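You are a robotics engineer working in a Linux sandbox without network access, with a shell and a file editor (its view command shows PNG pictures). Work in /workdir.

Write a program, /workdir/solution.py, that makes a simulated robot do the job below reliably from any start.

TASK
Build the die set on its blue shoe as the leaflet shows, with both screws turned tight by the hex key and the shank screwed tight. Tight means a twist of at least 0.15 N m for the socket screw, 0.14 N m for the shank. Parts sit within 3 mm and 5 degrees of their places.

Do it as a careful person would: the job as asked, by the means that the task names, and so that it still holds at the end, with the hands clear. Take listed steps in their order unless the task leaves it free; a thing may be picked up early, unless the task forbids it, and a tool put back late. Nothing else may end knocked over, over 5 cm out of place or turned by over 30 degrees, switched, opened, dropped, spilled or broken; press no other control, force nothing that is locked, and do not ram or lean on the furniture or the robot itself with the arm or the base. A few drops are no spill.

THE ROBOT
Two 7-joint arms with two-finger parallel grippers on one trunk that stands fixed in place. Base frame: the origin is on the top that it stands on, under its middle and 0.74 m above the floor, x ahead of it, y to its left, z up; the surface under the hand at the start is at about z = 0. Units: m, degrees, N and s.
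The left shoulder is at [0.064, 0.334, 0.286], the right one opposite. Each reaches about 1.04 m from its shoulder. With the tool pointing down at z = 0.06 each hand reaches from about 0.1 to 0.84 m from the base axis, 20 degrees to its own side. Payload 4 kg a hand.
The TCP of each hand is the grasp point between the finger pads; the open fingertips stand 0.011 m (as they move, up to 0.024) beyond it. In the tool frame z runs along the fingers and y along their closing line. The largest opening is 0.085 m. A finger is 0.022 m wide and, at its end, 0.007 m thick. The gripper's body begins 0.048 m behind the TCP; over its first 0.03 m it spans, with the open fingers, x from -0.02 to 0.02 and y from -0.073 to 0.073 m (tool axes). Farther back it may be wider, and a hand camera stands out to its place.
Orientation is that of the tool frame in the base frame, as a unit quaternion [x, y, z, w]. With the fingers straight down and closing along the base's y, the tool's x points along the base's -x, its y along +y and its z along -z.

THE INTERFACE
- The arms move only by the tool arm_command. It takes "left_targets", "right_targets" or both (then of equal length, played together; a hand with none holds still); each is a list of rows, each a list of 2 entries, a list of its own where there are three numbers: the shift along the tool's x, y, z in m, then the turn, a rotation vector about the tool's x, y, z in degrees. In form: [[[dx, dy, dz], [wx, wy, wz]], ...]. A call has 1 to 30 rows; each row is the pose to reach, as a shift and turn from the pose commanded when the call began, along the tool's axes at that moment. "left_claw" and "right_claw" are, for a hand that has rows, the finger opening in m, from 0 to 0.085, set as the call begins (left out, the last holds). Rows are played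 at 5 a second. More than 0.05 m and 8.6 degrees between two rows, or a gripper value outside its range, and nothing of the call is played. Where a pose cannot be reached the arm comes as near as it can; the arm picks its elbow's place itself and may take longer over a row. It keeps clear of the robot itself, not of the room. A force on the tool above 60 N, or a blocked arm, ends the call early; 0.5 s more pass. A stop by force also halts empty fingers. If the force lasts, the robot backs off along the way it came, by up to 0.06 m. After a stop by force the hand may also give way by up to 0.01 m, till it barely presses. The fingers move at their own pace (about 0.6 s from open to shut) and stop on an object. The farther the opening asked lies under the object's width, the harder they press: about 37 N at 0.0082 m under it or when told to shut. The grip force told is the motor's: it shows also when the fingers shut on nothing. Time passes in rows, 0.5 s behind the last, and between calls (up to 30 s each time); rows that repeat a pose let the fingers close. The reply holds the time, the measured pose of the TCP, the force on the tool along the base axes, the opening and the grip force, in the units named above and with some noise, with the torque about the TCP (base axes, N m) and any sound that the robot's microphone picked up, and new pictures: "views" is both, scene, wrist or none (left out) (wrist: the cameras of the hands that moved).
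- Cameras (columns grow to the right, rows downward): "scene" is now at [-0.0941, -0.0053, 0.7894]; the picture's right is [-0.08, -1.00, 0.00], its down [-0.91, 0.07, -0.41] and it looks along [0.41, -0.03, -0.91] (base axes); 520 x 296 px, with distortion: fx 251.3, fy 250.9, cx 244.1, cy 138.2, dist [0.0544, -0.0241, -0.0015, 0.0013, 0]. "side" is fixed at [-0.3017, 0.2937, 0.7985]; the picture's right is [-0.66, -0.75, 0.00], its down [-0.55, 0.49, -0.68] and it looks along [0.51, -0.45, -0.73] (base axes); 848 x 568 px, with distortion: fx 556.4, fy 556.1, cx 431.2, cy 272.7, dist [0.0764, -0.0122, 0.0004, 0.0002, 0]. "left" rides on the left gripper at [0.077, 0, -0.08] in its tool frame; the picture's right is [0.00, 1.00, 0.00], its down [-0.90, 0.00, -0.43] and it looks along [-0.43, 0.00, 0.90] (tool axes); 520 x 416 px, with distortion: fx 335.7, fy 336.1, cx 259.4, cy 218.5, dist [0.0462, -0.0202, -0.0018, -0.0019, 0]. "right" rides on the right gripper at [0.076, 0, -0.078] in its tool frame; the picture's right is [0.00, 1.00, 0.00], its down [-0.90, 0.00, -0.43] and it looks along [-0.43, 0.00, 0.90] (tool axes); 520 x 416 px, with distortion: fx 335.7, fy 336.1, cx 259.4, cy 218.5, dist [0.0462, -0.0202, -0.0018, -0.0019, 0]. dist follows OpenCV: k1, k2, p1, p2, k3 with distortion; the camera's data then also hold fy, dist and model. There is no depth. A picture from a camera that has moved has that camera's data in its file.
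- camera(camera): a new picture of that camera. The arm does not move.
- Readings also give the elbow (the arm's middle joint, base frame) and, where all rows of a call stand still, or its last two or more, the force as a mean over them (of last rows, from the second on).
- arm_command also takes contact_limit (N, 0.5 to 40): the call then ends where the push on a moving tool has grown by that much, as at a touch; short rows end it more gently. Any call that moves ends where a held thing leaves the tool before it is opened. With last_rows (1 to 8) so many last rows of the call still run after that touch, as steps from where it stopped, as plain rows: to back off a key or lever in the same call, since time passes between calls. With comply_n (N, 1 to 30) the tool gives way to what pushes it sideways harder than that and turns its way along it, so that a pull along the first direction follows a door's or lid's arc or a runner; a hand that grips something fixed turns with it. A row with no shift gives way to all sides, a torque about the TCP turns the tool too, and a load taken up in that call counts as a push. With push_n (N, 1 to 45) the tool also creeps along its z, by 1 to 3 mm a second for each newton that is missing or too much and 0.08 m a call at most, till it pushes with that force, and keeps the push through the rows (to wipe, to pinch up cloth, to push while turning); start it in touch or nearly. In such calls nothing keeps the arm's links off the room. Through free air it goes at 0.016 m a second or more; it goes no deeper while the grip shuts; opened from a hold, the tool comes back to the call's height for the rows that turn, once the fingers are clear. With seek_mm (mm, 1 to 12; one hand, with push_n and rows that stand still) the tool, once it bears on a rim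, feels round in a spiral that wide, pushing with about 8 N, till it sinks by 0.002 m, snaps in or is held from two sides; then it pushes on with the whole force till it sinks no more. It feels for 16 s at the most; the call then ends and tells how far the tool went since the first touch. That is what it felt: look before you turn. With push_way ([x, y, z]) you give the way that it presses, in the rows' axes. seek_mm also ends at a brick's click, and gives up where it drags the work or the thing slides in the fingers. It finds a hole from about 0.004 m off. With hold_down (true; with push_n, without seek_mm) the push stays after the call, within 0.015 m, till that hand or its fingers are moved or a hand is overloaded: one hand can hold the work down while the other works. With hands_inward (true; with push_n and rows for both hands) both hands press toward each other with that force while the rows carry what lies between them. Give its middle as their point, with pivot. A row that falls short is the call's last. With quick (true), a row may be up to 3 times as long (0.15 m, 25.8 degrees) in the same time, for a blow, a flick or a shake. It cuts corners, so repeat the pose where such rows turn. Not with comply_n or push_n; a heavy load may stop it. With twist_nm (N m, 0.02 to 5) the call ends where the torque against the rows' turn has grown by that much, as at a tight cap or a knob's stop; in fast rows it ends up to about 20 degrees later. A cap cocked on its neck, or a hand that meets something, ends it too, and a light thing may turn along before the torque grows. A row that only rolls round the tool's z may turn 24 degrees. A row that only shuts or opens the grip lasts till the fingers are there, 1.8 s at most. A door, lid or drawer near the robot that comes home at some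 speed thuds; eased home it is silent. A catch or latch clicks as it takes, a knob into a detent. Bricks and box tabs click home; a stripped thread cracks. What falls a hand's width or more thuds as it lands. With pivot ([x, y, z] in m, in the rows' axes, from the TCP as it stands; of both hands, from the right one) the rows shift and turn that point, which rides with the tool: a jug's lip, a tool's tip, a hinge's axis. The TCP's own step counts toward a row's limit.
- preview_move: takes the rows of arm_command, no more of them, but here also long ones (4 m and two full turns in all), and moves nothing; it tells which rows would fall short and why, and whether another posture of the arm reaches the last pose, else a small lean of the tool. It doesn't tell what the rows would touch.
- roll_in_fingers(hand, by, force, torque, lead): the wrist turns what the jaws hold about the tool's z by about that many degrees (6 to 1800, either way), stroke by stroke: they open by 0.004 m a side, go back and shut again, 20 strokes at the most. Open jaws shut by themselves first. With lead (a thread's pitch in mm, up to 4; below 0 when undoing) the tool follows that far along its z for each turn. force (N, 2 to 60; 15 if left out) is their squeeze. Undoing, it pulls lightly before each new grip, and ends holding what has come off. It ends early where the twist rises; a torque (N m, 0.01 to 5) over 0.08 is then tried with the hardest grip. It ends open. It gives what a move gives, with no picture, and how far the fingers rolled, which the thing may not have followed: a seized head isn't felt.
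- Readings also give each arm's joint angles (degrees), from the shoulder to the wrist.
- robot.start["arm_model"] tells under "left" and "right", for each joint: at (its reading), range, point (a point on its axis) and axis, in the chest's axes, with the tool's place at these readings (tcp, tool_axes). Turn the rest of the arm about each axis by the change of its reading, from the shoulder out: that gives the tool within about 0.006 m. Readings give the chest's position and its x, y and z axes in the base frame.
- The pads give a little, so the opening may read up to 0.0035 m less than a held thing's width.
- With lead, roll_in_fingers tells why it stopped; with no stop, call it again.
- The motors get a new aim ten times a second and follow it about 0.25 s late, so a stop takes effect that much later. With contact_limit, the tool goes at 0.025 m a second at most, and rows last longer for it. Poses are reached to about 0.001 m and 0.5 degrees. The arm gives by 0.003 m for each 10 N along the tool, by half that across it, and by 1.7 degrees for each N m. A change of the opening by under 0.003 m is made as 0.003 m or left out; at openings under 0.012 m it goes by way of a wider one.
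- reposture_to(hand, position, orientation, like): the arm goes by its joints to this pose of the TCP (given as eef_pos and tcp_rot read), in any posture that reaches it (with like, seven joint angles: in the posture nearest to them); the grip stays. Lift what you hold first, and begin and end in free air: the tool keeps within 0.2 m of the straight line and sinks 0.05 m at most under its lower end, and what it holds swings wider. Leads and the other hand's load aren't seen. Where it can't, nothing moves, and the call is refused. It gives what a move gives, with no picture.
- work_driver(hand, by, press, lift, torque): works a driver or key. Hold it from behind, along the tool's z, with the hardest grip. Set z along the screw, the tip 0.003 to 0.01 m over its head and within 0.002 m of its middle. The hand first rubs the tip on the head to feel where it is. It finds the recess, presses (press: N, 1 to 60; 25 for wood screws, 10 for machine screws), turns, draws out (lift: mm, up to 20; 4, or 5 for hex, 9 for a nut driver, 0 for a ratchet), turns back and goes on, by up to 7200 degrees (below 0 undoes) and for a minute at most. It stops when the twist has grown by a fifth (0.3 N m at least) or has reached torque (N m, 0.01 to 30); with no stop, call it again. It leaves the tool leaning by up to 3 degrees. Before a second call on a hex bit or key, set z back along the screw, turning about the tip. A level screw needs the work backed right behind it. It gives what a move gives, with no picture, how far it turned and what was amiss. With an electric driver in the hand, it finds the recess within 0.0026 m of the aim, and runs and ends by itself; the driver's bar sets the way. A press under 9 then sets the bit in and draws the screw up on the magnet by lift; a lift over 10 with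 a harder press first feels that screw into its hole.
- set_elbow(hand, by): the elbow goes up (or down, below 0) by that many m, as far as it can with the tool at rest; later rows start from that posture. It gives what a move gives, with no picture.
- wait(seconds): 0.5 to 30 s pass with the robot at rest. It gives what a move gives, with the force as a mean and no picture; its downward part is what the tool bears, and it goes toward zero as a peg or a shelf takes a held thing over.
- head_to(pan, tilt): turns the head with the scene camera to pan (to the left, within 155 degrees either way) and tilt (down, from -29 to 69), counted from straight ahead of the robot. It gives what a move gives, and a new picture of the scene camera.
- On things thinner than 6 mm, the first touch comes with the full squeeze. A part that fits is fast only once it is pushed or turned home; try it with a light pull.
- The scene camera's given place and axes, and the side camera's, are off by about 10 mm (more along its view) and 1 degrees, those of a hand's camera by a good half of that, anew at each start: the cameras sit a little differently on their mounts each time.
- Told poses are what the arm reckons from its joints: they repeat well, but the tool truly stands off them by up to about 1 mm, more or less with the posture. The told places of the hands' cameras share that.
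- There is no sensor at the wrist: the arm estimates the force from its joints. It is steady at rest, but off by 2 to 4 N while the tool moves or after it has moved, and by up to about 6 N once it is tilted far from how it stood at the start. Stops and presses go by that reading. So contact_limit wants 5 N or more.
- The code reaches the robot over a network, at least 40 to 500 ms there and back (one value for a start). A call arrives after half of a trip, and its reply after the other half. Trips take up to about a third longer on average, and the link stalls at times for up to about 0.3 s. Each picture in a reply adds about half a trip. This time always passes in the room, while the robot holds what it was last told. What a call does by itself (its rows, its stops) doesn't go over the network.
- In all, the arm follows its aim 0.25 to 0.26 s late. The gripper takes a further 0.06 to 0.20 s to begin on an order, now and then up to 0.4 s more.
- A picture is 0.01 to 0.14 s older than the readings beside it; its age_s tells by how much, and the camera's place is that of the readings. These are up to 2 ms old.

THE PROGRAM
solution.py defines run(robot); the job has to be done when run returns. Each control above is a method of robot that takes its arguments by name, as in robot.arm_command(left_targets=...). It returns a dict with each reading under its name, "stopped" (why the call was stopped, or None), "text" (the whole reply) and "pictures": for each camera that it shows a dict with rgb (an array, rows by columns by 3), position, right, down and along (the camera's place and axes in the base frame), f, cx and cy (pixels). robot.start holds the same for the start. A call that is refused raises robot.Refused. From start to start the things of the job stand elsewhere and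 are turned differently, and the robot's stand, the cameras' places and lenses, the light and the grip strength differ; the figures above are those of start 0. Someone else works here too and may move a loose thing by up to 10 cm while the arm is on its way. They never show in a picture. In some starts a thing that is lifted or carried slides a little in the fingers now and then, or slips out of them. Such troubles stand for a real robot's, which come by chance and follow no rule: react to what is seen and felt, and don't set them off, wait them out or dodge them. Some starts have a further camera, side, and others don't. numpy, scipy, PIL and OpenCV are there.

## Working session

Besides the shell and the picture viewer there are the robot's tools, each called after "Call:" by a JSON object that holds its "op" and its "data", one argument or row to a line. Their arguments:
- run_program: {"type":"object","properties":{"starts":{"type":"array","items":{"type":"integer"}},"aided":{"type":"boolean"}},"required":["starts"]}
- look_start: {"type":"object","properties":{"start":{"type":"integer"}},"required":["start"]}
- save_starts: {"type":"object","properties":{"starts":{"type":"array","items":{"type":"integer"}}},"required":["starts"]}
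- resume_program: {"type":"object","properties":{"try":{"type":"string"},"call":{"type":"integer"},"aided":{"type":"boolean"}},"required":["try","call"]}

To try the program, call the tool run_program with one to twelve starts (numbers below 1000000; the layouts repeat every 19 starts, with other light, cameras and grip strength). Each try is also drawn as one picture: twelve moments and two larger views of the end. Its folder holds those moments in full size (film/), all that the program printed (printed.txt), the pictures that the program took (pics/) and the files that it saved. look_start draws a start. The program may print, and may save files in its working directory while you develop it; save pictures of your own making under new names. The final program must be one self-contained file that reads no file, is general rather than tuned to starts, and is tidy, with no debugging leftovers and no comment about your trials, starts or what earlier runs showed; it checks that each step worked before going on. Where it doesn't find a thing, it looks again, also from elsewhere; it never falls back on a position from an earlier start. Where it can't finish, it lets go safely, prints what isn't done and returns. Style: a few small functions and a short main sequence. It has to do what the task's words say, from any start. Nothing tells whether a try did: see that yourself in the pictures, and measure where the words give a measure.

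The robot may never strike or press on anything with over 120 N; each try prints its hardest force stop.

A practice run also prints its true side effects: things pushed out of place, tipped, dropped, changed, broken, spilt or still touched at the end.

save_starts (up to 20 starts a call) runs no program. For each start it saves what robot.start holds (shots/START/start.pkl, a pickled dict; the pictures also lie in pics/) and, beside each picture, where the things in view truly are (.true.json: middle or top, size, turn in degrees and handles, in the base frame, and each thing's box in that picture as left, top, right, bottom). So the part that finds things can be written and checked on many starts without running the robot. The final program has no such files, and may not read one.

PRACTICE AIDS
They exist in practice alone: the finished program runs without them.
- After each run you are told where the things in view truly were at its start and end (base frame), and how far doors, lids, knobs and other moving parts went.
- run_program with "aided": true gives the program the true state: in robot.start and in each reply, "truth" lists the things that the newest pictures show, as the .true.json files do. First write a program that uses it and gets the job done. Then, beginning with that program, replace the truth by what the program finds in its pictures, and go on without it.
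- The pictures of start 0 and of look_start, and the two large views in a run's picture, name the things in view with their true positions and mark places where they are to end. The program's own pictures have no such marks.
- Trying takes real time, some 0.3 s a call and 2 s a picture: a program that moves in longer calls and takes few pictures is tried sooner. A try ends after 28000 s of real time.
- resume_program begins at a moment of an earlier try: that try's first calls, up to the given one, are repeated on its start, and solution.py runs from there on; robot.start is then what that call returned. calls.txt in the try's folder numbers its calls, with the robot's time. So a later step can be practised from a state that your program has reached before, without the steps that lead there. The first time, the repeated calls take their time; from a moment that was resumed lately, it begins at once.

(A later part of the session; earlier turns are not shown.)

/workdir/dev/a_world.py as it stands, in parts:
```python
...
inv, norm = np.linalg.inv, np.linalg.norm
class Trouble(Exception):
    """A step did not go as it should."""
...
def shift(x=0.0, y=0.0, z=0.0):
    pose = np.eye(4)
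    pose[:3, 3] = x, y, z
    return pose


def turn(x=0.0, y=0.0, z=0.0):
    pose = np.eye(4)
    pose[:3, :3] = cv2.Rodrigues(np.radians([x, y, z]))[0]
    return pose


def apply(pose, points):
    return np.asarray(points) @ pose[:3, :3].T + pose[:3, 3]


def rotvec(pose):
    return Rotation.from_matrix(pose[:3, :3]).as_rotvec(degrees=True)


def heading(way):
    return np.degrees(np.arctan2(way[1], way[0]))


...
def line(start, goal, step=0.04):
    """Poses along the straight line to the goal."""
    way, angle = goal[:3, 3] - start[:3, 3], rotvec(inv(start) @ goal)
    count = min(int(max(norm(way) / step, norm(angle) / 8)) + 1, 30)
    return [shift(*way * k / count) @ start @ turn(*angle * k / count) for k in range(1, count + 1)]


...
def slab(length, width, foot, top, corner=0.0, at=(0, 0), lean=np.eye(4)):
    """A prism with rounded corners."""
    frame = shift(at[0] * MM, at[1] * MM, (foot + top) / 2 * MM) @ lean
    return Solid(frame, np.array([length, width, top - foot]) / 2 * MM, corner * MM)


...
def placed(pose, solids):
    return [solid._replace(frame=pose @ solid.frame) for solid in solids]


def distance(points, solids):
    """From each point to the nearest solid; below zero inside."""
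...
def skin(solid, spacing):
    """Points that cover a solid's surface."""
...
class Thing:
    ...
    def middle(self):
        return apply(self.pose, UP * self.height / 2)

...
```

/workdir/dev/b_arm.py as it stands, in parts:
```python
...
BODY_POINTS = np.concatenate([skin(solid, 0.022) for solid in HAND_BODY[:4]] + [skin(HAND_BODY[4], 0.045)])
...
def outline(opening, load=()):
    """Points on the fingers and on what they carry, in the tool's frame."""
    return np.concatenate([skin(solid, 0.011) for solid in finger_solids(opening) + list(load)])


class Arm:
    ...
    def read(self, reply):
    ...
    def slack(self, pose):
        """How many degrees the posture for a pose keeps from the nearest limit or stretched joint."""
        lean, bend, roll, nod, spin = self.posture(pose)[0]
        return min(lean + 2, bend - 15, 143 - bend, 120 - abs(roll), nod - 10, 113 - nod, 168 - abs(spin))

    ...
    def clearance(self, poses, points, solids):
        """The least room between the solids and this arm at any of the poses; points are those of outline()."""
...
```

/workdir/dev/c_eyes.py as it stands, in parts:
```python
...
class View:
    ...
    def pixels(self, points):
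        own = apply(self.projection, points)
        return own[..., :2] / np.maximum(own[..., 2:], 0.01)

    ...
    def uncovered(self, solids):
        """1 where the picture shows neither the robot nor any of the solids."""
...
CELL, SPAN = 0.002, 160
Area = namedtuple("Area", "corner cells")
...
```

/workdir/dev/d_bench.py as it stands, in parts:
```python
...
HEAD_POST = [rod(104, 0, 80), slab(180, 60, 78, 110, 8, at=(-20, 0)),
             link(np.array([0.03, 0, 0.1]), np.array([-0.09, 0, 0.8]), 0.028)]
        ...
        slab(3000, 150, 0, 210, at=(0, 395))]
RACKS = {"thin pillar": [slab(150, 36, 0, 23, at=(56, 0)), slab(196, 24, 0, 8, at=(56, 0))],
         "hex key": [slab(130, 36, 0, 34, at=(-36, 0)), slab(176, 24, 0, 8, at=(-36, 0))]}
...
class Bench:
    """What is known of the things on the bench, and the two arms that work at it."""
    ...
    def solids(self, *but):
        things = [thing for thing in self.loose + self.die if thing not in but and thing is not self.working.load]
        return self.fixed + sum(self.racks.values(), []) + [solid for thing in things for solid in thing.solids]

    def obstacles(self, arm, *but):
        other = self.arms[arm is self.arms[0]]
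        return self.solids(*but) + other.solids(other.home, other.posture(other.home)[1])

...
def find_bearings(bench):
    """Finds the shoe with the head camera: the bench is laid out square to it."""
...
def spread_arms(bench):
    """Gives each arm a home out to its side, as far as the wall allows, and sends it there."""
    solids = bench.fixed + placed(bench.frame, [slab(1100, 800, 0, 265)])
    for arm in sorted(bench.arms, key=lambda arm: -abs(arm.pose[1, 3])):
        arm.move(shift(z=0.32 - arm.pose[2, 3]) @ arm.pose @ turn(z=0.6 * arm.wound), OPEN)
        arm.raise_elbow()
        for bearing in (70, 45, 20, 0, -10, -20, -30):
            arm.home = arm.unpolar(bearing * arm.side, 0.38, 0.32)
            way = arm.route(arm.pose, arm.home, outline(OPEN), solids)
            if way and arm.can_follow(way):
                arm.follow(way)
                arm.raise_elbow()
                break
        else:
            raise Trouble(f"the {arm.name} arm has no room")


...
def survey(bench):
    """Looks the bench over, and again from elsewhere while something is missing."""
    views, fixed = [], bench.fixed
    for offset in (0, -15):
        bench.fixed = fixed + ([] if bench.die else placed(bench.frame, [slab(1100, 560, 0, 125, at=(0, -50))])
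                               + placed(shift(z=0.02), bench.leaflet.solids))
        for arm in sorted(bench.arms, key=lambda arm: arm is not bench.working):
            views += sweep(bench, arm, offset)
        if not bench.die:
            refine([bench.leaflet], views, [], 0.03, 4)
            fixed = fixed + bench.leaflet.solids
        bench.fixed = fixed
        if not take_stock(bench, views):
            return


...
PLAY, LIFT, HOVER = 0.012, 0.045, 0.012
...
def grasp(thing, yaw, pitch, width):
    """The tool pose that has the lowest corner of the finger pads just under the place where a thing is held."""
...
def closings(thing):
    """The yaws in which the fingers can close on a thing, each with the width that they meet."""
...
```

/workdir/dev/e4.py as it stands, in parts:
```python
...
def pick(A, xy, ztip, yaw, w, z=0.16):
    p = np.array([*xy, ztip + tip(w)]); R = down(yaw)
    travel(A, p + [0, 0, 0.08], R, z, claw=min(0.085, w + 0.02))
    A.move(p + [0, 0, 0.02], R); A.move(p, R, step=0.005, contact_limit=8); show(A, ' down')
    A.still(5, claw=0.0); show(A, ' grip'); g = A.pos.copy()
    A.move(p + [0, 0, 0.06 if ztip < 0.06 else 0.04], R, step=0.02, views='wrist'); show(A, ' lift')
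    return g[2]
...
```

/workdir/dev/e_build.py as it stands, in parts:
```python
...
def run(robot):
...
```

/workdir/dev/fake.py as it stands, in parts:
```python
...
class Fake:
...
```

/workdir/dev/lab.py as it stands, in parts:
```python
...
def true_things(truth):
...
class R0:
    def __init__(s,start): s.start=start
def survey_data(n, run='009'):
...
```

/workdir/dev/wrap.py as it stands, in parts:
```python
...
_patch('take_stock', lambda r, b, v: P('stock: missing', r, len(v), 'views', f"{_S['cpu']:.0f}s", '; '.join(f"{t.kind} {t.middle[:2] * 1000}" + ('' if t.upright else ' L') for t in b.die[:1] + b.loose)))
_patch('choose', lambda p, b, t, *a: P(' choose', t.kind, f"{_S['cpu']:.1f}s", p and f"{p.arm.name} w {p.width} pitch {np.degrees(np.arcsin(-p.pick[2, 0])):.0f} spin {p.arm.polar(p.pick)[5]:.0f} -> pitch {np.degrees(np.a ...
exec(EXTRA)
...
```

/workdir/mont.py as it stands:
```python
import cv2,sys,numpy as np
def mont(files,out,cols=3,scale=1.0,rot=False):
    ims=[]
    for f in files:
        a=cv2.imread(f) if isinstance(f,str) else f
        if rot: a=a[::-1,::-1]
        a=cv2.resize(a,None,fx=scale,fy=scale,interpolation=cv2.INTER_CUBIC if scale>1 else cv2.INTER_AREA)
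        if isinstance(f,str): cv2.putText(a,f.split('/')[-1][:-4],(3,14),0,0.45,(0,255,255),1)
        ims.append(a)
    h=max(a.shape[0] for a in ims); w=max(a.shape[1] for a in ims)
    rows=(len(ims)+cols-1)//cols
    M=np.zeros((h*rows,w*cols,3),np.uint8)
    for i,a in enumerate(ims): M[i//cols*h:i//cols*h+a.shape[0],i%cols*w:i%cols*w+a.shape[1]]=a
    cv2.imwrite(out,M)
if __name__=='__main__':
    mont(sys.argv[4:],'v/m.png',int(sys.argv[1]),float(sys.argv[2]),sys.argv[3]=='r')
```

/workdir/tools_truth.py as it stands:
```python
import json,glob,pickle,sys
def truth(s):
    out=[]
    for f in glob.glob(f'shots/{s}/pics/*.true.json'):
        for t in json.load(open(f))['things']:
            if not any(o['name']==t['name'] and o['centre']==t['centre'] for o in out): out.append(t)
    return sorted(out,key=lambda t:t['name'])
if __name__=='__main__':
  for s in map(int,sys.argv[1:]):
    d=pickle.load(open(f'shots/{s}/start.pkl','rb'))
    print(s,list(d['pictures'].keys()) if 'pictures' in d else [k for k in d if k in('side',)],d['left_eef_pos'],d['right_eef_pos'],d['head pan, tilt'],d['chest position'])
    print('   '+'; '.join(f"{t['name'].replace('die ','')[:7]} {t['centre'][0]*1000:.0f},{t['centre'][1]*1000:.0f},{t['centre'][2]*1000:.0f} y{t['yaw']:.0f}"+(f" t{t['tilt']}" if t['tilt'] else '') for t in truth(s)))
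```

Call:
{"op": "run_program", "data": {
  "starts": [6,3,2,7],
  "aided": true
}}

```text
start 6: the program ran to its end; ended at 6 s after 3 calls; force stops 0; side effects: none; picture: runs/010_start6/film.png
truly, at the start (base frame, m): thin pillar middle [0.295, -0.159, 0.056], turned -90.0 degrees; thick pillar middle [0.295, -0.199, 0.056], turned -90.0 degrees; die block middle [0.264, 0.298, 0.008], turned 22.0 degrees; die bush middle [0.206, 0.185, 0.008], turned 5.0 degrees; stripper plate middle [0.349, 0.202, 0.006], turned 39.0 degrees; die spring middle [0.206, 0.115, 0.025], turned -36.0 degrees; die spring middle [0.483, 0.182, 0.025], turned 147.0 degrees; top plate middle [0.438, 0.068, 0.01], turned 98.0 degrees; punch middle [0.329, -0.17, 0.028], turned 141.0 degrees; socket screw middle [0.228, -0.169, 0.005], turned 88.0 degrees; socket screw middle [0.148, -0.262, 0.005], turned 122.0 degrees; shank middle [0.455, -0.176, 0.018], turned 174.0 degrees; hex key middle [0.41, -0.271, 0.063], turned -90.0 degrees; leaflet middle [0.631, -0.016, 0.133], turned -86.0 degrees; carton middle [0.691, -0.365, 0.025], turned -89.0 degrees; die shoe middle [0.325, 0.0, 0.021], turned -90.0 degrees
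truly, at the end (base frame, m): thin pillar middle [0.295, -0.159, 0.056], turned -90.0 degrees; thick pillar middle [0.295, -0.199, 0.056], turned -90.0 degrees; die block middle [0.264, 0.298, 0.008], turned 22.0 degrees; die bush middle [0.206, 0.185, 0.008], turned 5.0 degrees; stripper plate middle [0.349, 0.202, 0.006], turned 39.0 degrees; die spring middle [0.206, 0.115, 0.025], turned -36.0 degrees; die spring middle [0.483, 0.182, 0.025], turned 147.0 degrees; top plate middle [0.438, 0.068, 0.01], turned 98.0 degrees; punch middle [0.329, -0.17, 0.028], turned 141.0 degrees; socket screw middle [0.228, -0.169, 0.005], turned 88.0 degrees; socket screw middle [0.148, -0.262, 0.005], turned 122.0 degrees; shank middle [0.455, -0.176, 0.018], turned 174.0 degrees; hex key middle [0.41, -0.271, 0.063], turned -90.0 degrees; leaflet middle [0.631, -0.016, 0.133], turned -86.0 degrees; die shoe middle [0.325, 0.0, 0.021], turned -90.0 degrees; carton middle [0.691, -0.365, 0.025], turned -89.0 degrees
Stopped because the right arm has no room. Not done: die block, bush, pressing the bush, stripper plate, first screw, second screw, tightening the screws, thin pillar, thick pillar, first spring, second spring, top plate, punch, shank.

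start 3: the program ran to its end; ended at 4 s after 1 calls; force stops 0; side effects: none; picture: runs/010_start3/film.png
truly, at the start (base frame, m): thin pillar middle [0.295, -0.209, 0.056], turned -90.0 degrees; thick pillar middle [0.295, -0.249, 0.056], turned -90.0 degrees; die block middle [0.163, -0.105, 0.008], turned -176.0 degrees; die bush middle [0.165, 0.058, 0.008], turned -171.0 degrees; stripper plate middle [0.296, 0.291, 0.006], turned -139.0 degrees; die spring middle [0.311, 0.094, 0.025], turned -112.0 degrees; die spring middle [0.471, -0.108, 0.025], turned 28.0 degrees; top plate middle [0.429, 0.061, 0.01], turned -87.0 degrees; punch middle [0.352, -0.206, 0.028], turned -129.0 degrees; socket screw middle [0.166, -0.213, 0.005], turned 117.0 degrees; socket screw middle [0.198, -0.286, 0.005], turned -123.0 degrees; shank middle [0.488, -0.194, 0.016], turned -107.0 degrees; hex key middle [0.41, -0.321, 0.063], turned -90.0 degrees; leaflet middle [0.647, 0.005, 0.133], turned -86.0 degrees; carton middle [0.691, -0.415, 0.025], turned -89.0 degrees; paste tin middle [0.691, -0.522, 0.023], turned -93.0 degrees
truly, at the end (base frame, m): thin pillar middle [0.295, -0.209, 0.056], turned -90.0 degrees; thick pillar middle [0.295, -0.249, 0.056], turned -90.0 degrees; die block middle [0.163, -0.105, 0.008], turned -176.0 degrees; die bush middle [0.165, 0.058, 0.008], turned -171.0 degrees; stripper plate middle [0.296, 0.291, 0.006], turned -139.0 degrees; die spring middle [0.311, 0.094, 0.025], turned -112.0 degrees; die spring middle [0.471, -0.108, 0.025], turned 28.0 degrees; top plate middle [0.429, 0.061, 0.01], turned -87.0 degrees; punch middle [0.352, -0.206, 0.028], turned -129.0 degrees; socket screw middle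 [0.166, -0.213, 0.005], turned 117.0 degrees; socket screw middle [0.198, -0.286, 0.005], turned -123.0 degrees; shank middle [0.488, -0.194, 0.016], turned -107.0 degrees; hex key middle [0.41, -0.321, 0.063], turned -90.0 degrees; leaflet middle [0.647, 0.005, 0.133], turned -86.0 degrees; carton middle [0.691, -0.415, 0.025], turned -89.0 degrees; paste tin middle [0.691, -0.522, 0.023], turned -93.0 degrees
Stopped because the right arm has no room. Not done: die block, bush, pressing the bush, stripper plate, first screw, second screw, tightening the screws, thin pillar, thick pillar, first spring, second spring, top plate, punch, shank.
CRASH ~~^^^^^^^^^^^^^^^
  File "solution.py", line 1061, in run
    bench.go(bench.working, bench.working.home)
    ~~~~~~~~^^^^^^^^^^^^^^^^^^^^^^^^^^^^^^^^^^^
  File "solution.py", line 650, in go
    raise Trouble(f"the {arm.name} arm has no clear way")
<run_path>.Trouble: the left arm has no clear way

start 2: the program ran to its end; ended at 6 s after 3 calls; force stops 0; side effects: none; picture: runs/010_start2/film.png
truly, at the start (base frame, m): thin pillar middle [0.295, -0.159, 0.056], turned -90.0 degrees; thick pillar middle [0.295, -0.199, 0.056], turned -90.0 degrees; die block middle [0.453, 0.023, 0.008], turned -36.0 degrees; die bush middle [0.2, -0.097, 0.008], turned 77.0 degrees; stripper plate middle [0.121, -0.027, 0.006], turned -52.0 degrees; die spring middle [0.289, 0.14, 0.025], turned -159.0 degrees; die spring middle [0.45, 0.113, 0.025], turned 84.0 degrees; top plate middle [0.24, 0.284, 0.01], turned -83.0 degrees; punch middle [0.212, -0.054, 0.028], turned 124.0 degrees; socket screw middle [0.195, -0.228, 0.005], turned 174.0 degrees; socket screw middle [0.222, -0.174, 0.005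], turned -8.0 degrees; shank middle [0.443, -0.092, 0.016], turned -24.0 degrees; hex key middle [0.41, -0.271, 0.063], turned -90.0 degrees; leaflet middle [0.654, -0.024, 0.133], turned -92.0 degrees; carton middle [0.691, -0.365, 0.025], turned -89.0 degrees; paste tin middle [0.691, -0.472, 0.023], turned -93.0 degrees
truly, at the end (base frame, m): thin pillar middle [0.295, -0.159, 0.056], turned -90.0 degrees; thick pillar middle [0.295, -0.199, 0.056], turned -90.0 degrees; die block middle [0.453, 0.023, 0.008], turned -36.0 degrees; die bush middle [0.2, -0.097, 0.008], turned 77.0 degrees; stripper plate middle [0.121, -0.027, 0.006], turned -52.0 degrees; die spring middle [0.289, 0.14, 0.025], turned -159.0 degrees; die spring middle [0.45, 0.113, 0.025], turned 84.0 degrees; top plate middle [0.24, 0.284, 0.01], turned -83.0 degrees; punch middle [0.212, -0.054, 0.028], turned 124.0 degrees; socket screw middle [0.195, -0.228, 0.005], turned 174.0 degrees; socket screw middle [0.222, -0.174, 0.005], turned -8.0 degrees; shank middle [0.443, -0.092, 0.016], turned -24.0 degrees; hex key middle [0.41, -0.271, 0.063], turned -90.0 degrees; leaflet middle [0.654, -0.024, 0.133], turned -92.0 degrees; carton middle [0.691, -0.365, 0.025], turned -89.0 degrees; paste tin middle [0.691, -0.472, 0.023], turned -93.0 degrees
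Stopped because the right arm has no room. Not done: die block, bush, pressing the bush, stripper plate, first screw, second screw, tightening the screws, thin pillar, thick pillar, first spring, second spring, top plate, punch, shank.

start 7: the program ran to its end; ended at 4 s after 1 calls; force stops 0; side effects: none; picture: runs/010_start7/film.png
truly, at the start (base frame, m): thin pillar middle [0.295, -0.259, 0.056], turned -90.0 degrees; thick pillar middle [0.295, -0.299, 0.056], turned -90.0 degrees; die block middle [0.362, 0.285, 0.008], turned 71.0 degrees; die bush middle [0.21, -0.088, 0.008], turned 81.0 degrees; stripper plate middle [0.474, 0.176, 0.006], turned 129.0 degrees; die spring middle [0.5, -0.023, 0.025], turned -76.0 degrees; die spring middle [0.187, 0.162, 0.025], turned -41.0 degrees; top plate middle [0.343, 0.111, 0.01], turned -66.0 degrees; punch middle [0.416, -0.051, 0.028], turned 94.0 degrees; socket screw middle [0.351, -0.394, 0.005], turned -101.0 degrees; socket screw middle [0.182, -0.304, 0.005], turned 83.0 degrees; shank middle [0.426, -0.165, 0.016], turned 134.0 degrees; leaflet middle [0.645, -0.121, 0.133], turned -93.0 degrees; hex key middle [0.41, -0.371, 0.063], turned -90.0 degrees; paste tin middle [0.691, -0.572, 0.023], turned -93.0 degrees; carton middle [0.691, -0.465, 0.025], turned -89.0 degrees
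truly, at the end (base frame, m): thin pillar middle [0.295, -0.259, 0.056], turned -90.0 degrees; thick pillar middle [0.295, -0.299, 0.056], turned -90.0 degrees; die block middle [0.362, 0.285, 0.008], turned 71.0 degrees; die bush middle [0.21, -0.088, 0.008], turned 81.0 degrees; stripper plate middle [0.474, 0.176, 0.006], turned 129.0 degrees; die spring middle [0.5, -0.023, 0.025], turned -76.0 degrees; die spring middle [0.187, 0.162, 0.025], turned -41.0 degrees; top plate middle [0.343, 0.111, 0.01], turned -66.0 degrees; punch middle [0.416, -0.051, 0.028], turned 94.0 degrees; socket screw middle [0.351, -0.394, 0.005], turned -101.0 degrees; socket screw middle [0.182, -0.304, 0.005], turned 83.0 degrees; shank middle [0.426, -0.165, 0.016], turned 134.0 degrees; leaflet middle [0.645, -0.121, 0.133], turned -93.0 degrees; hex key middle [0.41, -0.371, 0.063], turned -90.0 degrees; paste tin middle [0.691, -0.572, 0.023], turned -93.0 degrees; die shoe middle [0.325, -0.1, 0.021], turned -90.0 degrees
Stopped because the right arm has no room. Not done: die block, bush, pressing the bush, stripper plate, first screw, second screw, tightening the screws, thin pillar, thick pillar, first spring, second spring, top plate, punch, shank.
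CRASH ~~^^^^^^^^^^^^^^^
  File "solution.py", line 1061, in run
    bench.go(bench.working, bench.working.home)
    ~~~~~~~~^^^^^^^^^^^^^^^^^^^^^^^^^^^^^^^^^^^
  File "solution.py", line 650, in go
    raise Trouble(f"the {arm.name} arm has no clear way")
<run_path>.Trouble: the left arm has no clear way
```

```bash
cd /workdir && python3 - <<'EOF'
s=open('dev/d_bench.py').read()
s=s.replace('''    solids = bench.fixed + placed(bench.frame, [slab(1100, 800, 0, 265)])
''','''    solids = bench.fixed + placed(bench.frame, [ANYTHING, slab(1100, 200, 0, 265, at=(0, 385))])
''')
s=s.replace('''placed(bench.frame, [slab(1100, 560, 0, 125, at=(0, -50))])
''','''placed(bench.frame, [ANYTHING])
''')
s=s.replace('''RACKS = {''','''ANYTHING = slab(1100, 560, 0, 125, at=(0, -50))
RACKS = {''')
open('dev/d_bench.py','w').write(s)
EOF
cat > plan_test.py <<'EOF'
"""runs the whole program on a kinematic fake with true places, to check the planning"""
exec(open('dev/lab.py').read())
import fake, tools_truth, traceback
class F(fake.Fake):
    def arm_command(s,**k):
        b=s.bench
        for a in b.arms:
            if k.get(a.name+'_claw')==0 and s.want: k[a.name+'_claw']=s.want; s.want=None
        r=super().arm_command(**k); return r
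    def roll_in_fingers(s,**k): return dict(s.r,text='the twist rose')
    def work_driver(s,**k): return dict(s.r,text='the twist rose')
    def head_to(s,**k): return {'pictures':s.start['pictures']}
_take=take
def take(bench,thing,plan):
    bench.robot.want=plan.width; OUT.append(f"{thing.kind[:7]} {plan.arm.name[0]}{np.degrees(np.arcsin(-plan.pick[2, 0])):.0f}>{np.degrees(np.arcsin(-(plan.goal @ inv(thing.pose) @ plan.pick)[2, 0])):.0f}"+('' if plan.width!=0.06 else 'L')); return _take(bench,thing,plan)
shows=lambda *a: True
check_grip=lambda *a: None
calibrate=lambda v: np.zeros(6)
refine0=refine
def find_leaflet(b):
    lf=[t for t in b.robot.start['truth'] if t['name']=='leaflet'][0]
    b.leaflet=Thing('leaflet',shift(*lf['centre'][:2])@turn(z=lf['yaw'])@shift(0,-0.03))
    globals()['refine']=lambda *a:0.3
    Bench.view=lambda s,c,p=None:None
def take_stock(b,views):
    OUT.append(f'{len(views)} views')
    if b.die: return []
    T=true_things(b.robot.start['truth']); b.die=[t for t in T if t.kind=='shoe']; b.loose=[t for t in T if t.kind not in('shoe','leaflet')]
    for t in b.loose:
        if t.kind in RACKS: b.racks[t.kind]=placed(shift(*t.pose[:2, 3]) @ turn(*rotvec(b.frame)), RACKS[t.kind])
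    return []
_I=Bench.__init__; _V=Bench.view
def I(s,r): _I(s,r); r.bench=s
Bench.__init__=I
def T(s,t): Exception.__init__(s,t); OUT.append('TROUBLE '+t)
Trouble.__init__=T
for n in map(int,sys.argv[1:]):
    OUT=[]; Bench.view=_V; refine=refine0
    r=F(n); r.want=None; t0=time.time()
    try: run(r)
    except Exception: traceback.print_exc()
    print(n,f'{time.time()-t0:.0f}s {r.n} rows',', '.join(OUT),flush=True)
EOF
(python3 plan_test.py 0 1 2 3 4 > /tmp/a.txt 2>&1 &  python3 plan_test.py 5 6 7 8 9 > /tmp/b.txt 2>&1; wait); cat /tmp/a.txt /tmp/b.txt
```

```text
Stopped because the screw cannot be reached. Not done: first screw, second screw, tightening the screws, thin pillar, thick pillar, first spring, second spring, top plate, punch, shank.
0 9s 954 rows 24 views, die blo l-0>-0L, bush r-0>-0, strippe r30>30L, TROUBLE the screw cannot be reached, 18 views, TROUBLE the screw cannot be reached, 18 views, TROUBLE the screw cannot be reached
Stopped because the screw cannot be reached. Not done: first screw, second screw, tightening the screws, thin pillar, thick pillar, first spring, second spring, top plate, punch, shank.
1 13s 726 rows 20 views, die blo r-0>-0L, bush r-0>-0, strippe r-15>-15L, TROUBLE the screw cannot be reached, 14 views, TROUBLE the screw cannot be reached, 14 views, TROUBLE the screw cannot be reached
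2 12s 1666 rows 24 views, die blo r-0>-0L, bush l-0>-0, strippe l15>15, screw l20>-66, screw l-0>-0, screw l-0>-0, screw r30>-56, hex key r-0>-0, thin pi r-0>-0, thick p r-0>-0, spring r-0>-0, spring r-0>-0, top pla r-0>-0, punch r-0>-0, shank r-0>-0, shank r-0>0, shank r-0>-0, shank r40>-66, TROUBLE the shank cannot be taken the right way, 18 views, shank l-0>0
3 15s 1893 rows 24 views, die blo l-0>-0L, bush l-0>-0, strippe r-0>-0, screw l20>-66, screw l-15>-15, screw l-15>-15, screw r-0>-0, screw r30>-56, hex key r-0>-0, thin pi r-0>-0, thick p r-0>-0, spring r-0>-0, spring r-0>-0, top pla r-0>-0, punch r-0>-0, shank r-0>-0, shank r-0>-0, shank r-0>-0, shank l40>-66, TROUBLE the shank cannot be taken the right way, 18 views, shank r-0>-0
Stopped because the screw cannot be reached. Not done: second screw, tightening the screws, thin pillar, thick pillar, first spring, second spring, top plate, punch, shank.
4 9s 971 rows 24 views, die blo r-0>-0, bush r-0>-0, strippe r-0>-0, screw l30>-56, TROUBLE the screw cannot be reached, 18 views, TROUBLE the screw cannot be reached, 18 views, TROUBLE the screw cannot be reached
Stopped because the screw cannot be reached. Not done: second screw, tightening the screws, thin pillar, thick pillar, first spring, second spring, top plate, punch, shank.
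5 11s 938 rows 24 views, die blo r-15>-15, bush r-0>-0, strippe r30>30, screw r30>-56, TROUBLE the screw cannot be reached, 18 views, TROUBLE the screw cannot be reached, 18 views, TROUBLE the screw cannot be reached
Stopped because the screw cannot be reached. Not done: first screw, second screw, tightening the screws, thin pillar, thick pillar, first spring, second spring, top plate, punch, shank.
6 8s 857 rows 24 views, die blo r-0>-0L, bush r-0>-0, strippe r-0>-0, TROUBLE the screw cannot be reached, 18 views, TROUBLE the screw cannot be reached, 18 views, TROUBLE the screw cannot be reached
Stopped because the screw cannot be reached. Not done: first screw, second screw, tightening the screws, thin pillar, thick pillar, first spring, second spring, top plate, punch, shank.
7 9s 869 rows 24 views, die blo r-0>-0, bush r-0>-0, strippe l-0>-0, TROUBLE the screw cannot be reached, 18 views, TROUBLE the screw cannot be reached, 18 views, TROUBLE the screw cannot be reached
Stopped because the screw cannot be taken the right way. Not done: second screw, tightening the screws, thin pillar, thick pillar, first spring, second spring, top plate, punch, shank.
8 6s 1608 rows 24 views, die blo r-0>-0, bush r-0>-0, strippe l-0>-0, screw r30>-56, screw r-0>-0, screw r-0>-0, screw r-0>-0, screw r-0>-0, TROUBLE the screw cannot be taken the right way, 18 views, screw r-0>0, screw r-0>-0, screw r-0>-0, screw r-0>-0, TROUBLE the screw cannot be taken the right way, 18 views, screw r-0>-0, screw r-0>-0, screw r-0>-0, screw r-0>-0, TROUBLE the screw cannot be taken the right way
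Stopped because the screw cannot be reached. Not done: first screw, second screw, tightening the screws, thin pillar, thick pillar, first spring, second spring, top plate, punch, shank.
9 8s 844 rows 24 views, die blo r-0>-0L, bush r-0>-0, strippe r-0>-0, TROUBLE the screw cannot be reached, 18 views, TROUBLE the screw cannot be reached, 18 views, TROUBLE the screw cannot be reached
```

```bash
cd /workdir && sed -i 's/np.arcsin(-plan.pick/np.arcsin(plan.pick/; s/np.arcsin(-(plan.goal/np.arcsin((plan.goal/' plan_test.py && sed -i 's/np.arcsin(-p.pick/np.arcsin(p.pick/; s/np.arcsin(-(p.goal/np.arcsin((p.goal/' dev/wrap.py && cat > t20.py <<'EOF'
exec(open('dev/lab.py').read())
import fake
def setup(n):
    r=fake.Fake(n); b=Bench(r); find_bearings(b); spread_arms(b)
    lf=[t for t in r.start['truth'] if t['name']=='leaflet'][0]
    b.fixed+=Thing('leaflet',shift(*lf['centre'][:2])@turn(z=lf['yaw'])@shift(0,-0.03)).solids
    T=true_things(r.start['truth']); b.die=[t for t in T if t.kind=='shoe']; b.loose=[t for t in T if t.kind not in('shoe','leaflet')]
    for t in b.loose:
        if t.kind in RACKS: b.racks[t.kind]=placed(shift(*t.pose[:2, 3]) @ turn(*rotvec(b.frame)), RACKS[t.kind])
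    return b
if __name__=='__main__':
  for n in map(int,sys.argv[1:]):
    b=setup(n)
    for t in b.loose:
        if t.kind!='screw': continue
        print(n,t.middle,heading(t.pose[:,2]))
        for arm in b.arms:
            for k,(yaw,w) in enumerate(closings(t)):
                o=[]
                for p in (-40,-30,-20,0,20,40,50,60):
                    g=grasp(t,yaw,p,w); pts=np.concatenate([outline(x) for x in (w,w+PLAY)])
                    o.append('%d: %4.0f %4.0f'%(p,arm.slack(g),1000*arm.clearance(line(shift(z=0.055)@g,g,0.015),pts,b.obstacles(arm,t))))
                print('  ',arm.name[0],k,' | '.join(o))
EOF
python3 t20.py 6 7 9
```

```text
6 [ 0.228 -0.169  0.006] -91.99999999999999
   l 0 -40:  -15    2 | -30:   14   -7 | -20:   33  -12 | 0:   35   -5 | 20:    4   -8 | 40:  -22   -8 | 50:  -26  -10 | 60:  -25   -2
   l 1 -40:  -22   -8 | -30:    2   -9 | -20:    4   -8 | 0:    8   -5 | 20:    3  -12 | 40:  -15    2 | 50:  -21   10 | 60:  -27   -2
   r 0 -40:  -15    2 | -30:  -17   -7 | -20:  -16  -12 | 0:   -9   -5 | 20:   -0   -8 | 40:   -5   -8 | 50:   -6  -10 | 60:   -6   -2
   r 1 -40:   25   -8 | -30:   18   -9 | -20:   10   -8 | 0:   -9   -5 | 20:  -16  -12 | 40:  -15    2 | 50:  -10   10 | 60:   -4   -2
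6 [ 0.148 -0.262  0.006] -58.00000000000002
   l 0 -40:  -15   -8 | -30:  -15  -13 | -20:    8  -17 | 0:   46  -21 | 20:   13  -19 | 40:   -3  -16 | 50:  -16  -29 | 60:  -20  -51
   l 1 -40:   -3  -16 | -30:    5  -18 | -20:   13  -19 | 0:   11  -21 | 20:    7  -17 | 40:  -15   -8 | 50:  -20   -2 | 60:  -27   -2
   r 0 -40:   -2   -8 | -30:   -9  -13 | -20:  -17  -17 | 0:  -60  -21 | 20:  -19  -19 | 40:   -4  -16 | 50:   -2  -40 | 60:   -4  -75
   r 1 -40:   -4  -16 | -30:  -12  -18 | -20:  -19  -19 | 0:  -60  -21 | 20:  -17  -17 | 40:   -2   -8 | 50:   -5   -2 | 60:   -6   -2
7 [ 0.351 -0.394  0.006] 79.0
   l 0 -40:   21   -9 | -30:   27   -8 | -20:   32  -11 | 0:  -15  -12 | 20:  -15  -10 | 40:  -15   -4 | 50:  -17   -1 | 60:  -24   -2
   l 1 -40:  -15   -4 | -30:  -15   -4 | -20:  -15   -4 | 0:  -15  -12 | 20:   32  -11 | 40:   21   -9 | 50:   24  -11 | 60:   12  -11
   r 0 -40:   21   -9 | -30:   17   -8 | -20:   13  -11 | 0:    3  -12 | 20:   11  -10 | 40:   -1   -4 | 50:   -5   -1 | 60:   -7   -2
   r 1 -40:   19   -4 | -30:   15   -4 | -20:   11   -4 | 0:    3  -12 | 20:   13  -11 | 40:    0   -9 | 50:   -3  -11 | 60:   -5  -11
7 [ 0.182 -0.304  0.006] -96.99999999999999
   l 0 -40:  -15  -45 | -30:  -15  -38 | -20:  -15  -30 | 0:   36  -12 | 20:   17   -5 | 40:   -4    6 | 50:  -23   10 | 60:  -28   -2
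   l 1 -40:   -4    7 | -30:    4    1 | -20:   17   -5 | 0:    5  -12 | 20:  -15  -30 | 40:  -15  -45 | 50:  -22  -46 | 60:  -29  -55
   r 0 -40:   -6  -12 | -30:  -13  -13 | -20:  -20  -14 | 0:  -60  -12 | 20:  -14   -5 | 40:   -5    6 | 50:   -7   10 | 60:   -8   -2
   r 1 -40:    1    7 | -30:   -6    1 | -20:  -14   -5 | 0:  -60  -12 | 20:  -20  -14 | 40:   -6  -12 | 50:    1  -10 | 60:   -2   -8
9 [ 0.276 -0.351  0.006] 159.0
   l 0 -40:   36  -57 | -30:   36  -54 | -20:   41  -31 | 0:   19  -10 | 20:  -15   -9 | 40:  -15   -8 | 50:  -15   -9 | 60:  -15  -10
   l 1 -40:  -15   -8 | -30:  -15  -11 | -20:  -15  -10 | 0:   19  -10 | 20:   41  -21 | 40:   36  -57 | 50:   40  -47 | 60:   30  -42
   r 0 -40:  -37  -54 | -30:  -37  -49 | -20:  -48  -31 | 0:  -60  -10 | 20:   -8   -9 | 40:   -9   -8 | 50:  -10   -9 | 60:  -10  -10
   r 1 -40:   28   -8 | -30:   19  -11 | -20:   10  -10 | 0:  -60  -10 | 20:  -48  -11 | 40:  -37  -46 | 50:  -37  -56 | 60:  -20  -42
9 [ 0.178 -0.181  0.006] 22.0
   l 0 -40:   49  -13 | -30:   42  -10 | -20:   36   -9 | 0:   32   -1 | 20:   43   -2 | 40:   29  -25 | 50:   25  -53 | 60:   23  -74
   l 1 -40:   43  -25 | -30:   51  -22 | -20:   43  -10 | 0:   32    1 | 20:   36   -9 | 40:   30  -10 | 50:   23  -10 | 60:   19  -14
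   r 0 -40:   28  -13 | -30:   19  -10 | -20:   11   -9 | 0:  -60   -1 | 20:  -40   -2 | 40:  -37  -13 | 50:  -26  -13 | 60:  -16  -10
   r 1 -40:  -37  -18 | -30:  -37  -71 | -20:  -40  -10 | 0:  -60    1 | 20:   -5   -9 | 40:   -7  -10 | 50:   -8  -10 | 60:   -8  -14
```

```bash
cd /workdir && cat > t21.py <<'EOF'
exec(open('t20.py').read().split("if __name__")[0])
for n in map(int,sys.argv[1:]):
    b=setup(n)
    named=[(t.kind,t.solids) for t in b.loose+b.die]+[('rack'+k[:3],v) for k,v in b.racks.items()]+[('fixed%d'%i,[s]) for i,s in enumerate(b.fixed)]
    print([(t.kind[:6],*np.round(t.middle[:2]*1000).astype(int).tolist()) for t in b.loose])
    for t in b.loose:
        if t.kind!='screw': continue
        print(n,t.middle,heading(t.pose[:,2]))
        arm=b.arms[0]
        for k,(yaw,w) in enumerate(closings(t)):
            o=[]
            for p in (-40,-30,0,40,50):
                g=grasp(t,yaw,p,w); tips=apply(g,np.concatenate([outline(x) for x in (w,w+PLAY)])); body=apply(g,BODY_POINTS)
                r=min([(distance(P,s).min(),nm+l) for nm,s in named if nm!='screw' or norm(s[0].frame-t.solids[0].frame)>1e-6 for P,l in((tips,'/tip'),(body,'/body'))]+[(body[:,2].min(),'table')])
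                o.append('%d: %3.0f %s'%(p,r[0]*1000,r[1]))
            print('  ',k,' | '.join(o))
EOF
python3 t21.py 6 7 9
```

```text
[('die bl', 264, 298), ('bush', 206, 185), ('spring', 206, 115), ('spring', 483, 182), ('hex ke', 410, -271), ('punch', 329, -170), ('shank', 455, -176), ('screw', 228, -169), ('screw', 148, -262), ('stripp', 349, 202), ('thick ', 295, -199), ('thin p', 295, -159), ('top pl', 438, 68)]
6 [ 0.228 -0.169  0.006] -91.99999999999999
   0 -40:   6 thick pillar/body | -30:  -3 thick pillar/body | 0:  -1 thick pillar/body | 40:  -4 thin pillar/body | 50:  -6 thin pillar/body
   1 -40:  -4 thin pillar/body | -30:  -5 thin pillar/body | 0:  -1 thick pillar/body | 40:   6 thick pillar/body | 50:  10 rackthi/tip
6 [ 0.148 -0.262  0.006] -58.00000000000002
   0 -40:  11 table | -30:  33 table | 0:  67 screw/tip | 40:  34 table | 50:  16 fixed2/body
   1 -40:  11 table | -30:  33 table | 0:  67 screw/tip | 40:  34 table | 50:  18 table
[('die bl', 362, 285), ('bush', 210, -88), ('spring', 500, -23), ('spring', 187, 162), ('hex ke', 410, -371), ('punch', 416, -51), ('shank', 426, -165), ('screw', 351, -394), ('screw', 182, -304), ('stripp', 474, 176), ('thick ', 295, -299), ('thin p', 295, -259), ('top pl', 343, 111)]
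7 [ 0.351 -0.394  0.006] 79.0
   0 -40:  -8 rackhex/tip | -30:  -8 rackhex/tip | 0:  -4 hex key/body | 40:   0 hex key/body | 50:   0 rackthi/tip
   1 -40:   0 rackhex/tip | -30:   1 rackhex/tip | 0:  -0 rackhex/tip | 40:  -8 rackhex/tip | 50:  -9 rackhex/tip
7 [ 0.182 -0.304  0.006] -96.99999999999999
   0 -40:  11 table | -30:  33 table | 0:  38 thick pillar/body | 40:  31 thin pillar/body | 50:  18 table
   1 -40:  11 table | -30:  32 thick pillar/body | 0:  38 thick pillar/body | 40:  34 table | 50:  18 table
[('die bl', 226, 253), ('bush', 306, -178), ('spring', 464, -194), ('spring', 282, 138), ('hex ke', 360, -321), ('punch', 400, -140), ('shank', 463, -59), ('screw', 276, -351), ('screw', 178, -181), ('stripp', 399, 69), ('thick ', 245, -249), ('thin p', 245, -209), ('top pl', 407, 287)]
9 [ 0.276 -0.351  0.006] 159.0
   0 -40:  -9 rackthi/tip | -30: -10 rackthi/tip | 0: -10 rackthi/tip | 40:  -7 rackthi/tip | 50:  -9 rackthi/tip
   1 -40:  -7 rackthi/tip | -30: -11 rackthi/tip | 0: -10 rackthi/tip | 40:  -9 rackthi/tip | 50:  -9 rackthi/tip
9 [ 0.178 -0.181  0.006] 22.0
   0 -40:  -9 shoe/body | -30:  -6 thin pillar/body | 0:   3 thin pillar/body | 40:  11 rackthi/tip | 50:  10 rackthi/tip
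   1 -40:  11 rackthi/tip | -30:  12 rackthi/tip | 0:   5 thin pillar/body | 40:  -6 thin pillar/body | 50:  -7 rackthi/tip
```

```bash
cd /workdir && cat > t22.py <<'EOF'
exec(open('dev/lab.py').read())
for n in map(int,sys.argv[1:]):
    views,TRUE,truth,start,mounts=survey_data(n)
    b=Bench(R0(start)); find_bearings(b)
    lf=[t for t in truth if t['name']=='leaflet'][0]
    b.fixed+=Thing('leaflet',shift(*lf['centre'][:2])@turn(z=lf['yaw'])@shift(0,-0.03)).solids
    take_stock(b,views['left']+views['right'])
    pickle.dump([(t.kind,t.pose) for t in b.die+b.loose],open(f'shots/{n-19}/seen.pkl','wb'))
    # orthophoto
    area=Area(b.frame @ shift(-0.1, -0.26), (260, 220))
    acc=0;w=0
    for v in views['left']+views['right']:
        m=v.uncovered(b.fixed); yy,xx=np.mgrid[:v.size[1],:v.size[0]]
        c=v.pixels(v.place*[1,1,0]); wt=np.float32(m*np.exp(-np.hypot(xx-c[0],yy-c[1])/12)+0)
        k=3; plane=(area.corner)[:, [0, 1, 3]] * [CELL/k, CELL/k, 1]
        o=cv2.warpPerspective(np.dstack([np.float32(v.rgb[...,::-1])*wt[...,None],wt]),v.projection@plane,(260*k,220*k),flags=cv2.INTER_LINEAR|cv2.WARP_INVERSE_MAP); acc=acc+np.float64(o)
    im=np.uint8(acc[...,:3]/np.maximum(acc[...,3:],1e-30)).copy()
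    for s in [s for t in b.loose+b.die for s in t.solids]+sum(b.racks.values(),[])+HEAD_POST[:2]+[a.base for a in b.arms]:
        p=apply(inv(area.corner),skin(s,0.003))[:,:2]/CELL*k; cv2.polylines(im,[cv2.convexHull(np.int32(p))],True,(0,255,0),1)
    im=im[::-1].copy(); cv2.putText(im,str(n-19),(5,30),0,1,(0,255,255),2); cv2.imwrite(f'/tmp/o{n-19:02d}.png',im)
EOF
(python3 t22.py 19 20 21 22 23 24 > /tmp/a.txt 2>&1 &  python3 t22.py 25 26 27 28 29 30 > /tmp/b.txt 2>&1; wait); cat /tmp/a.txt /tmp/b.txt; python3 mont.py 4 0.6 n /tmp/o??.png
```

```text
(no output)
```

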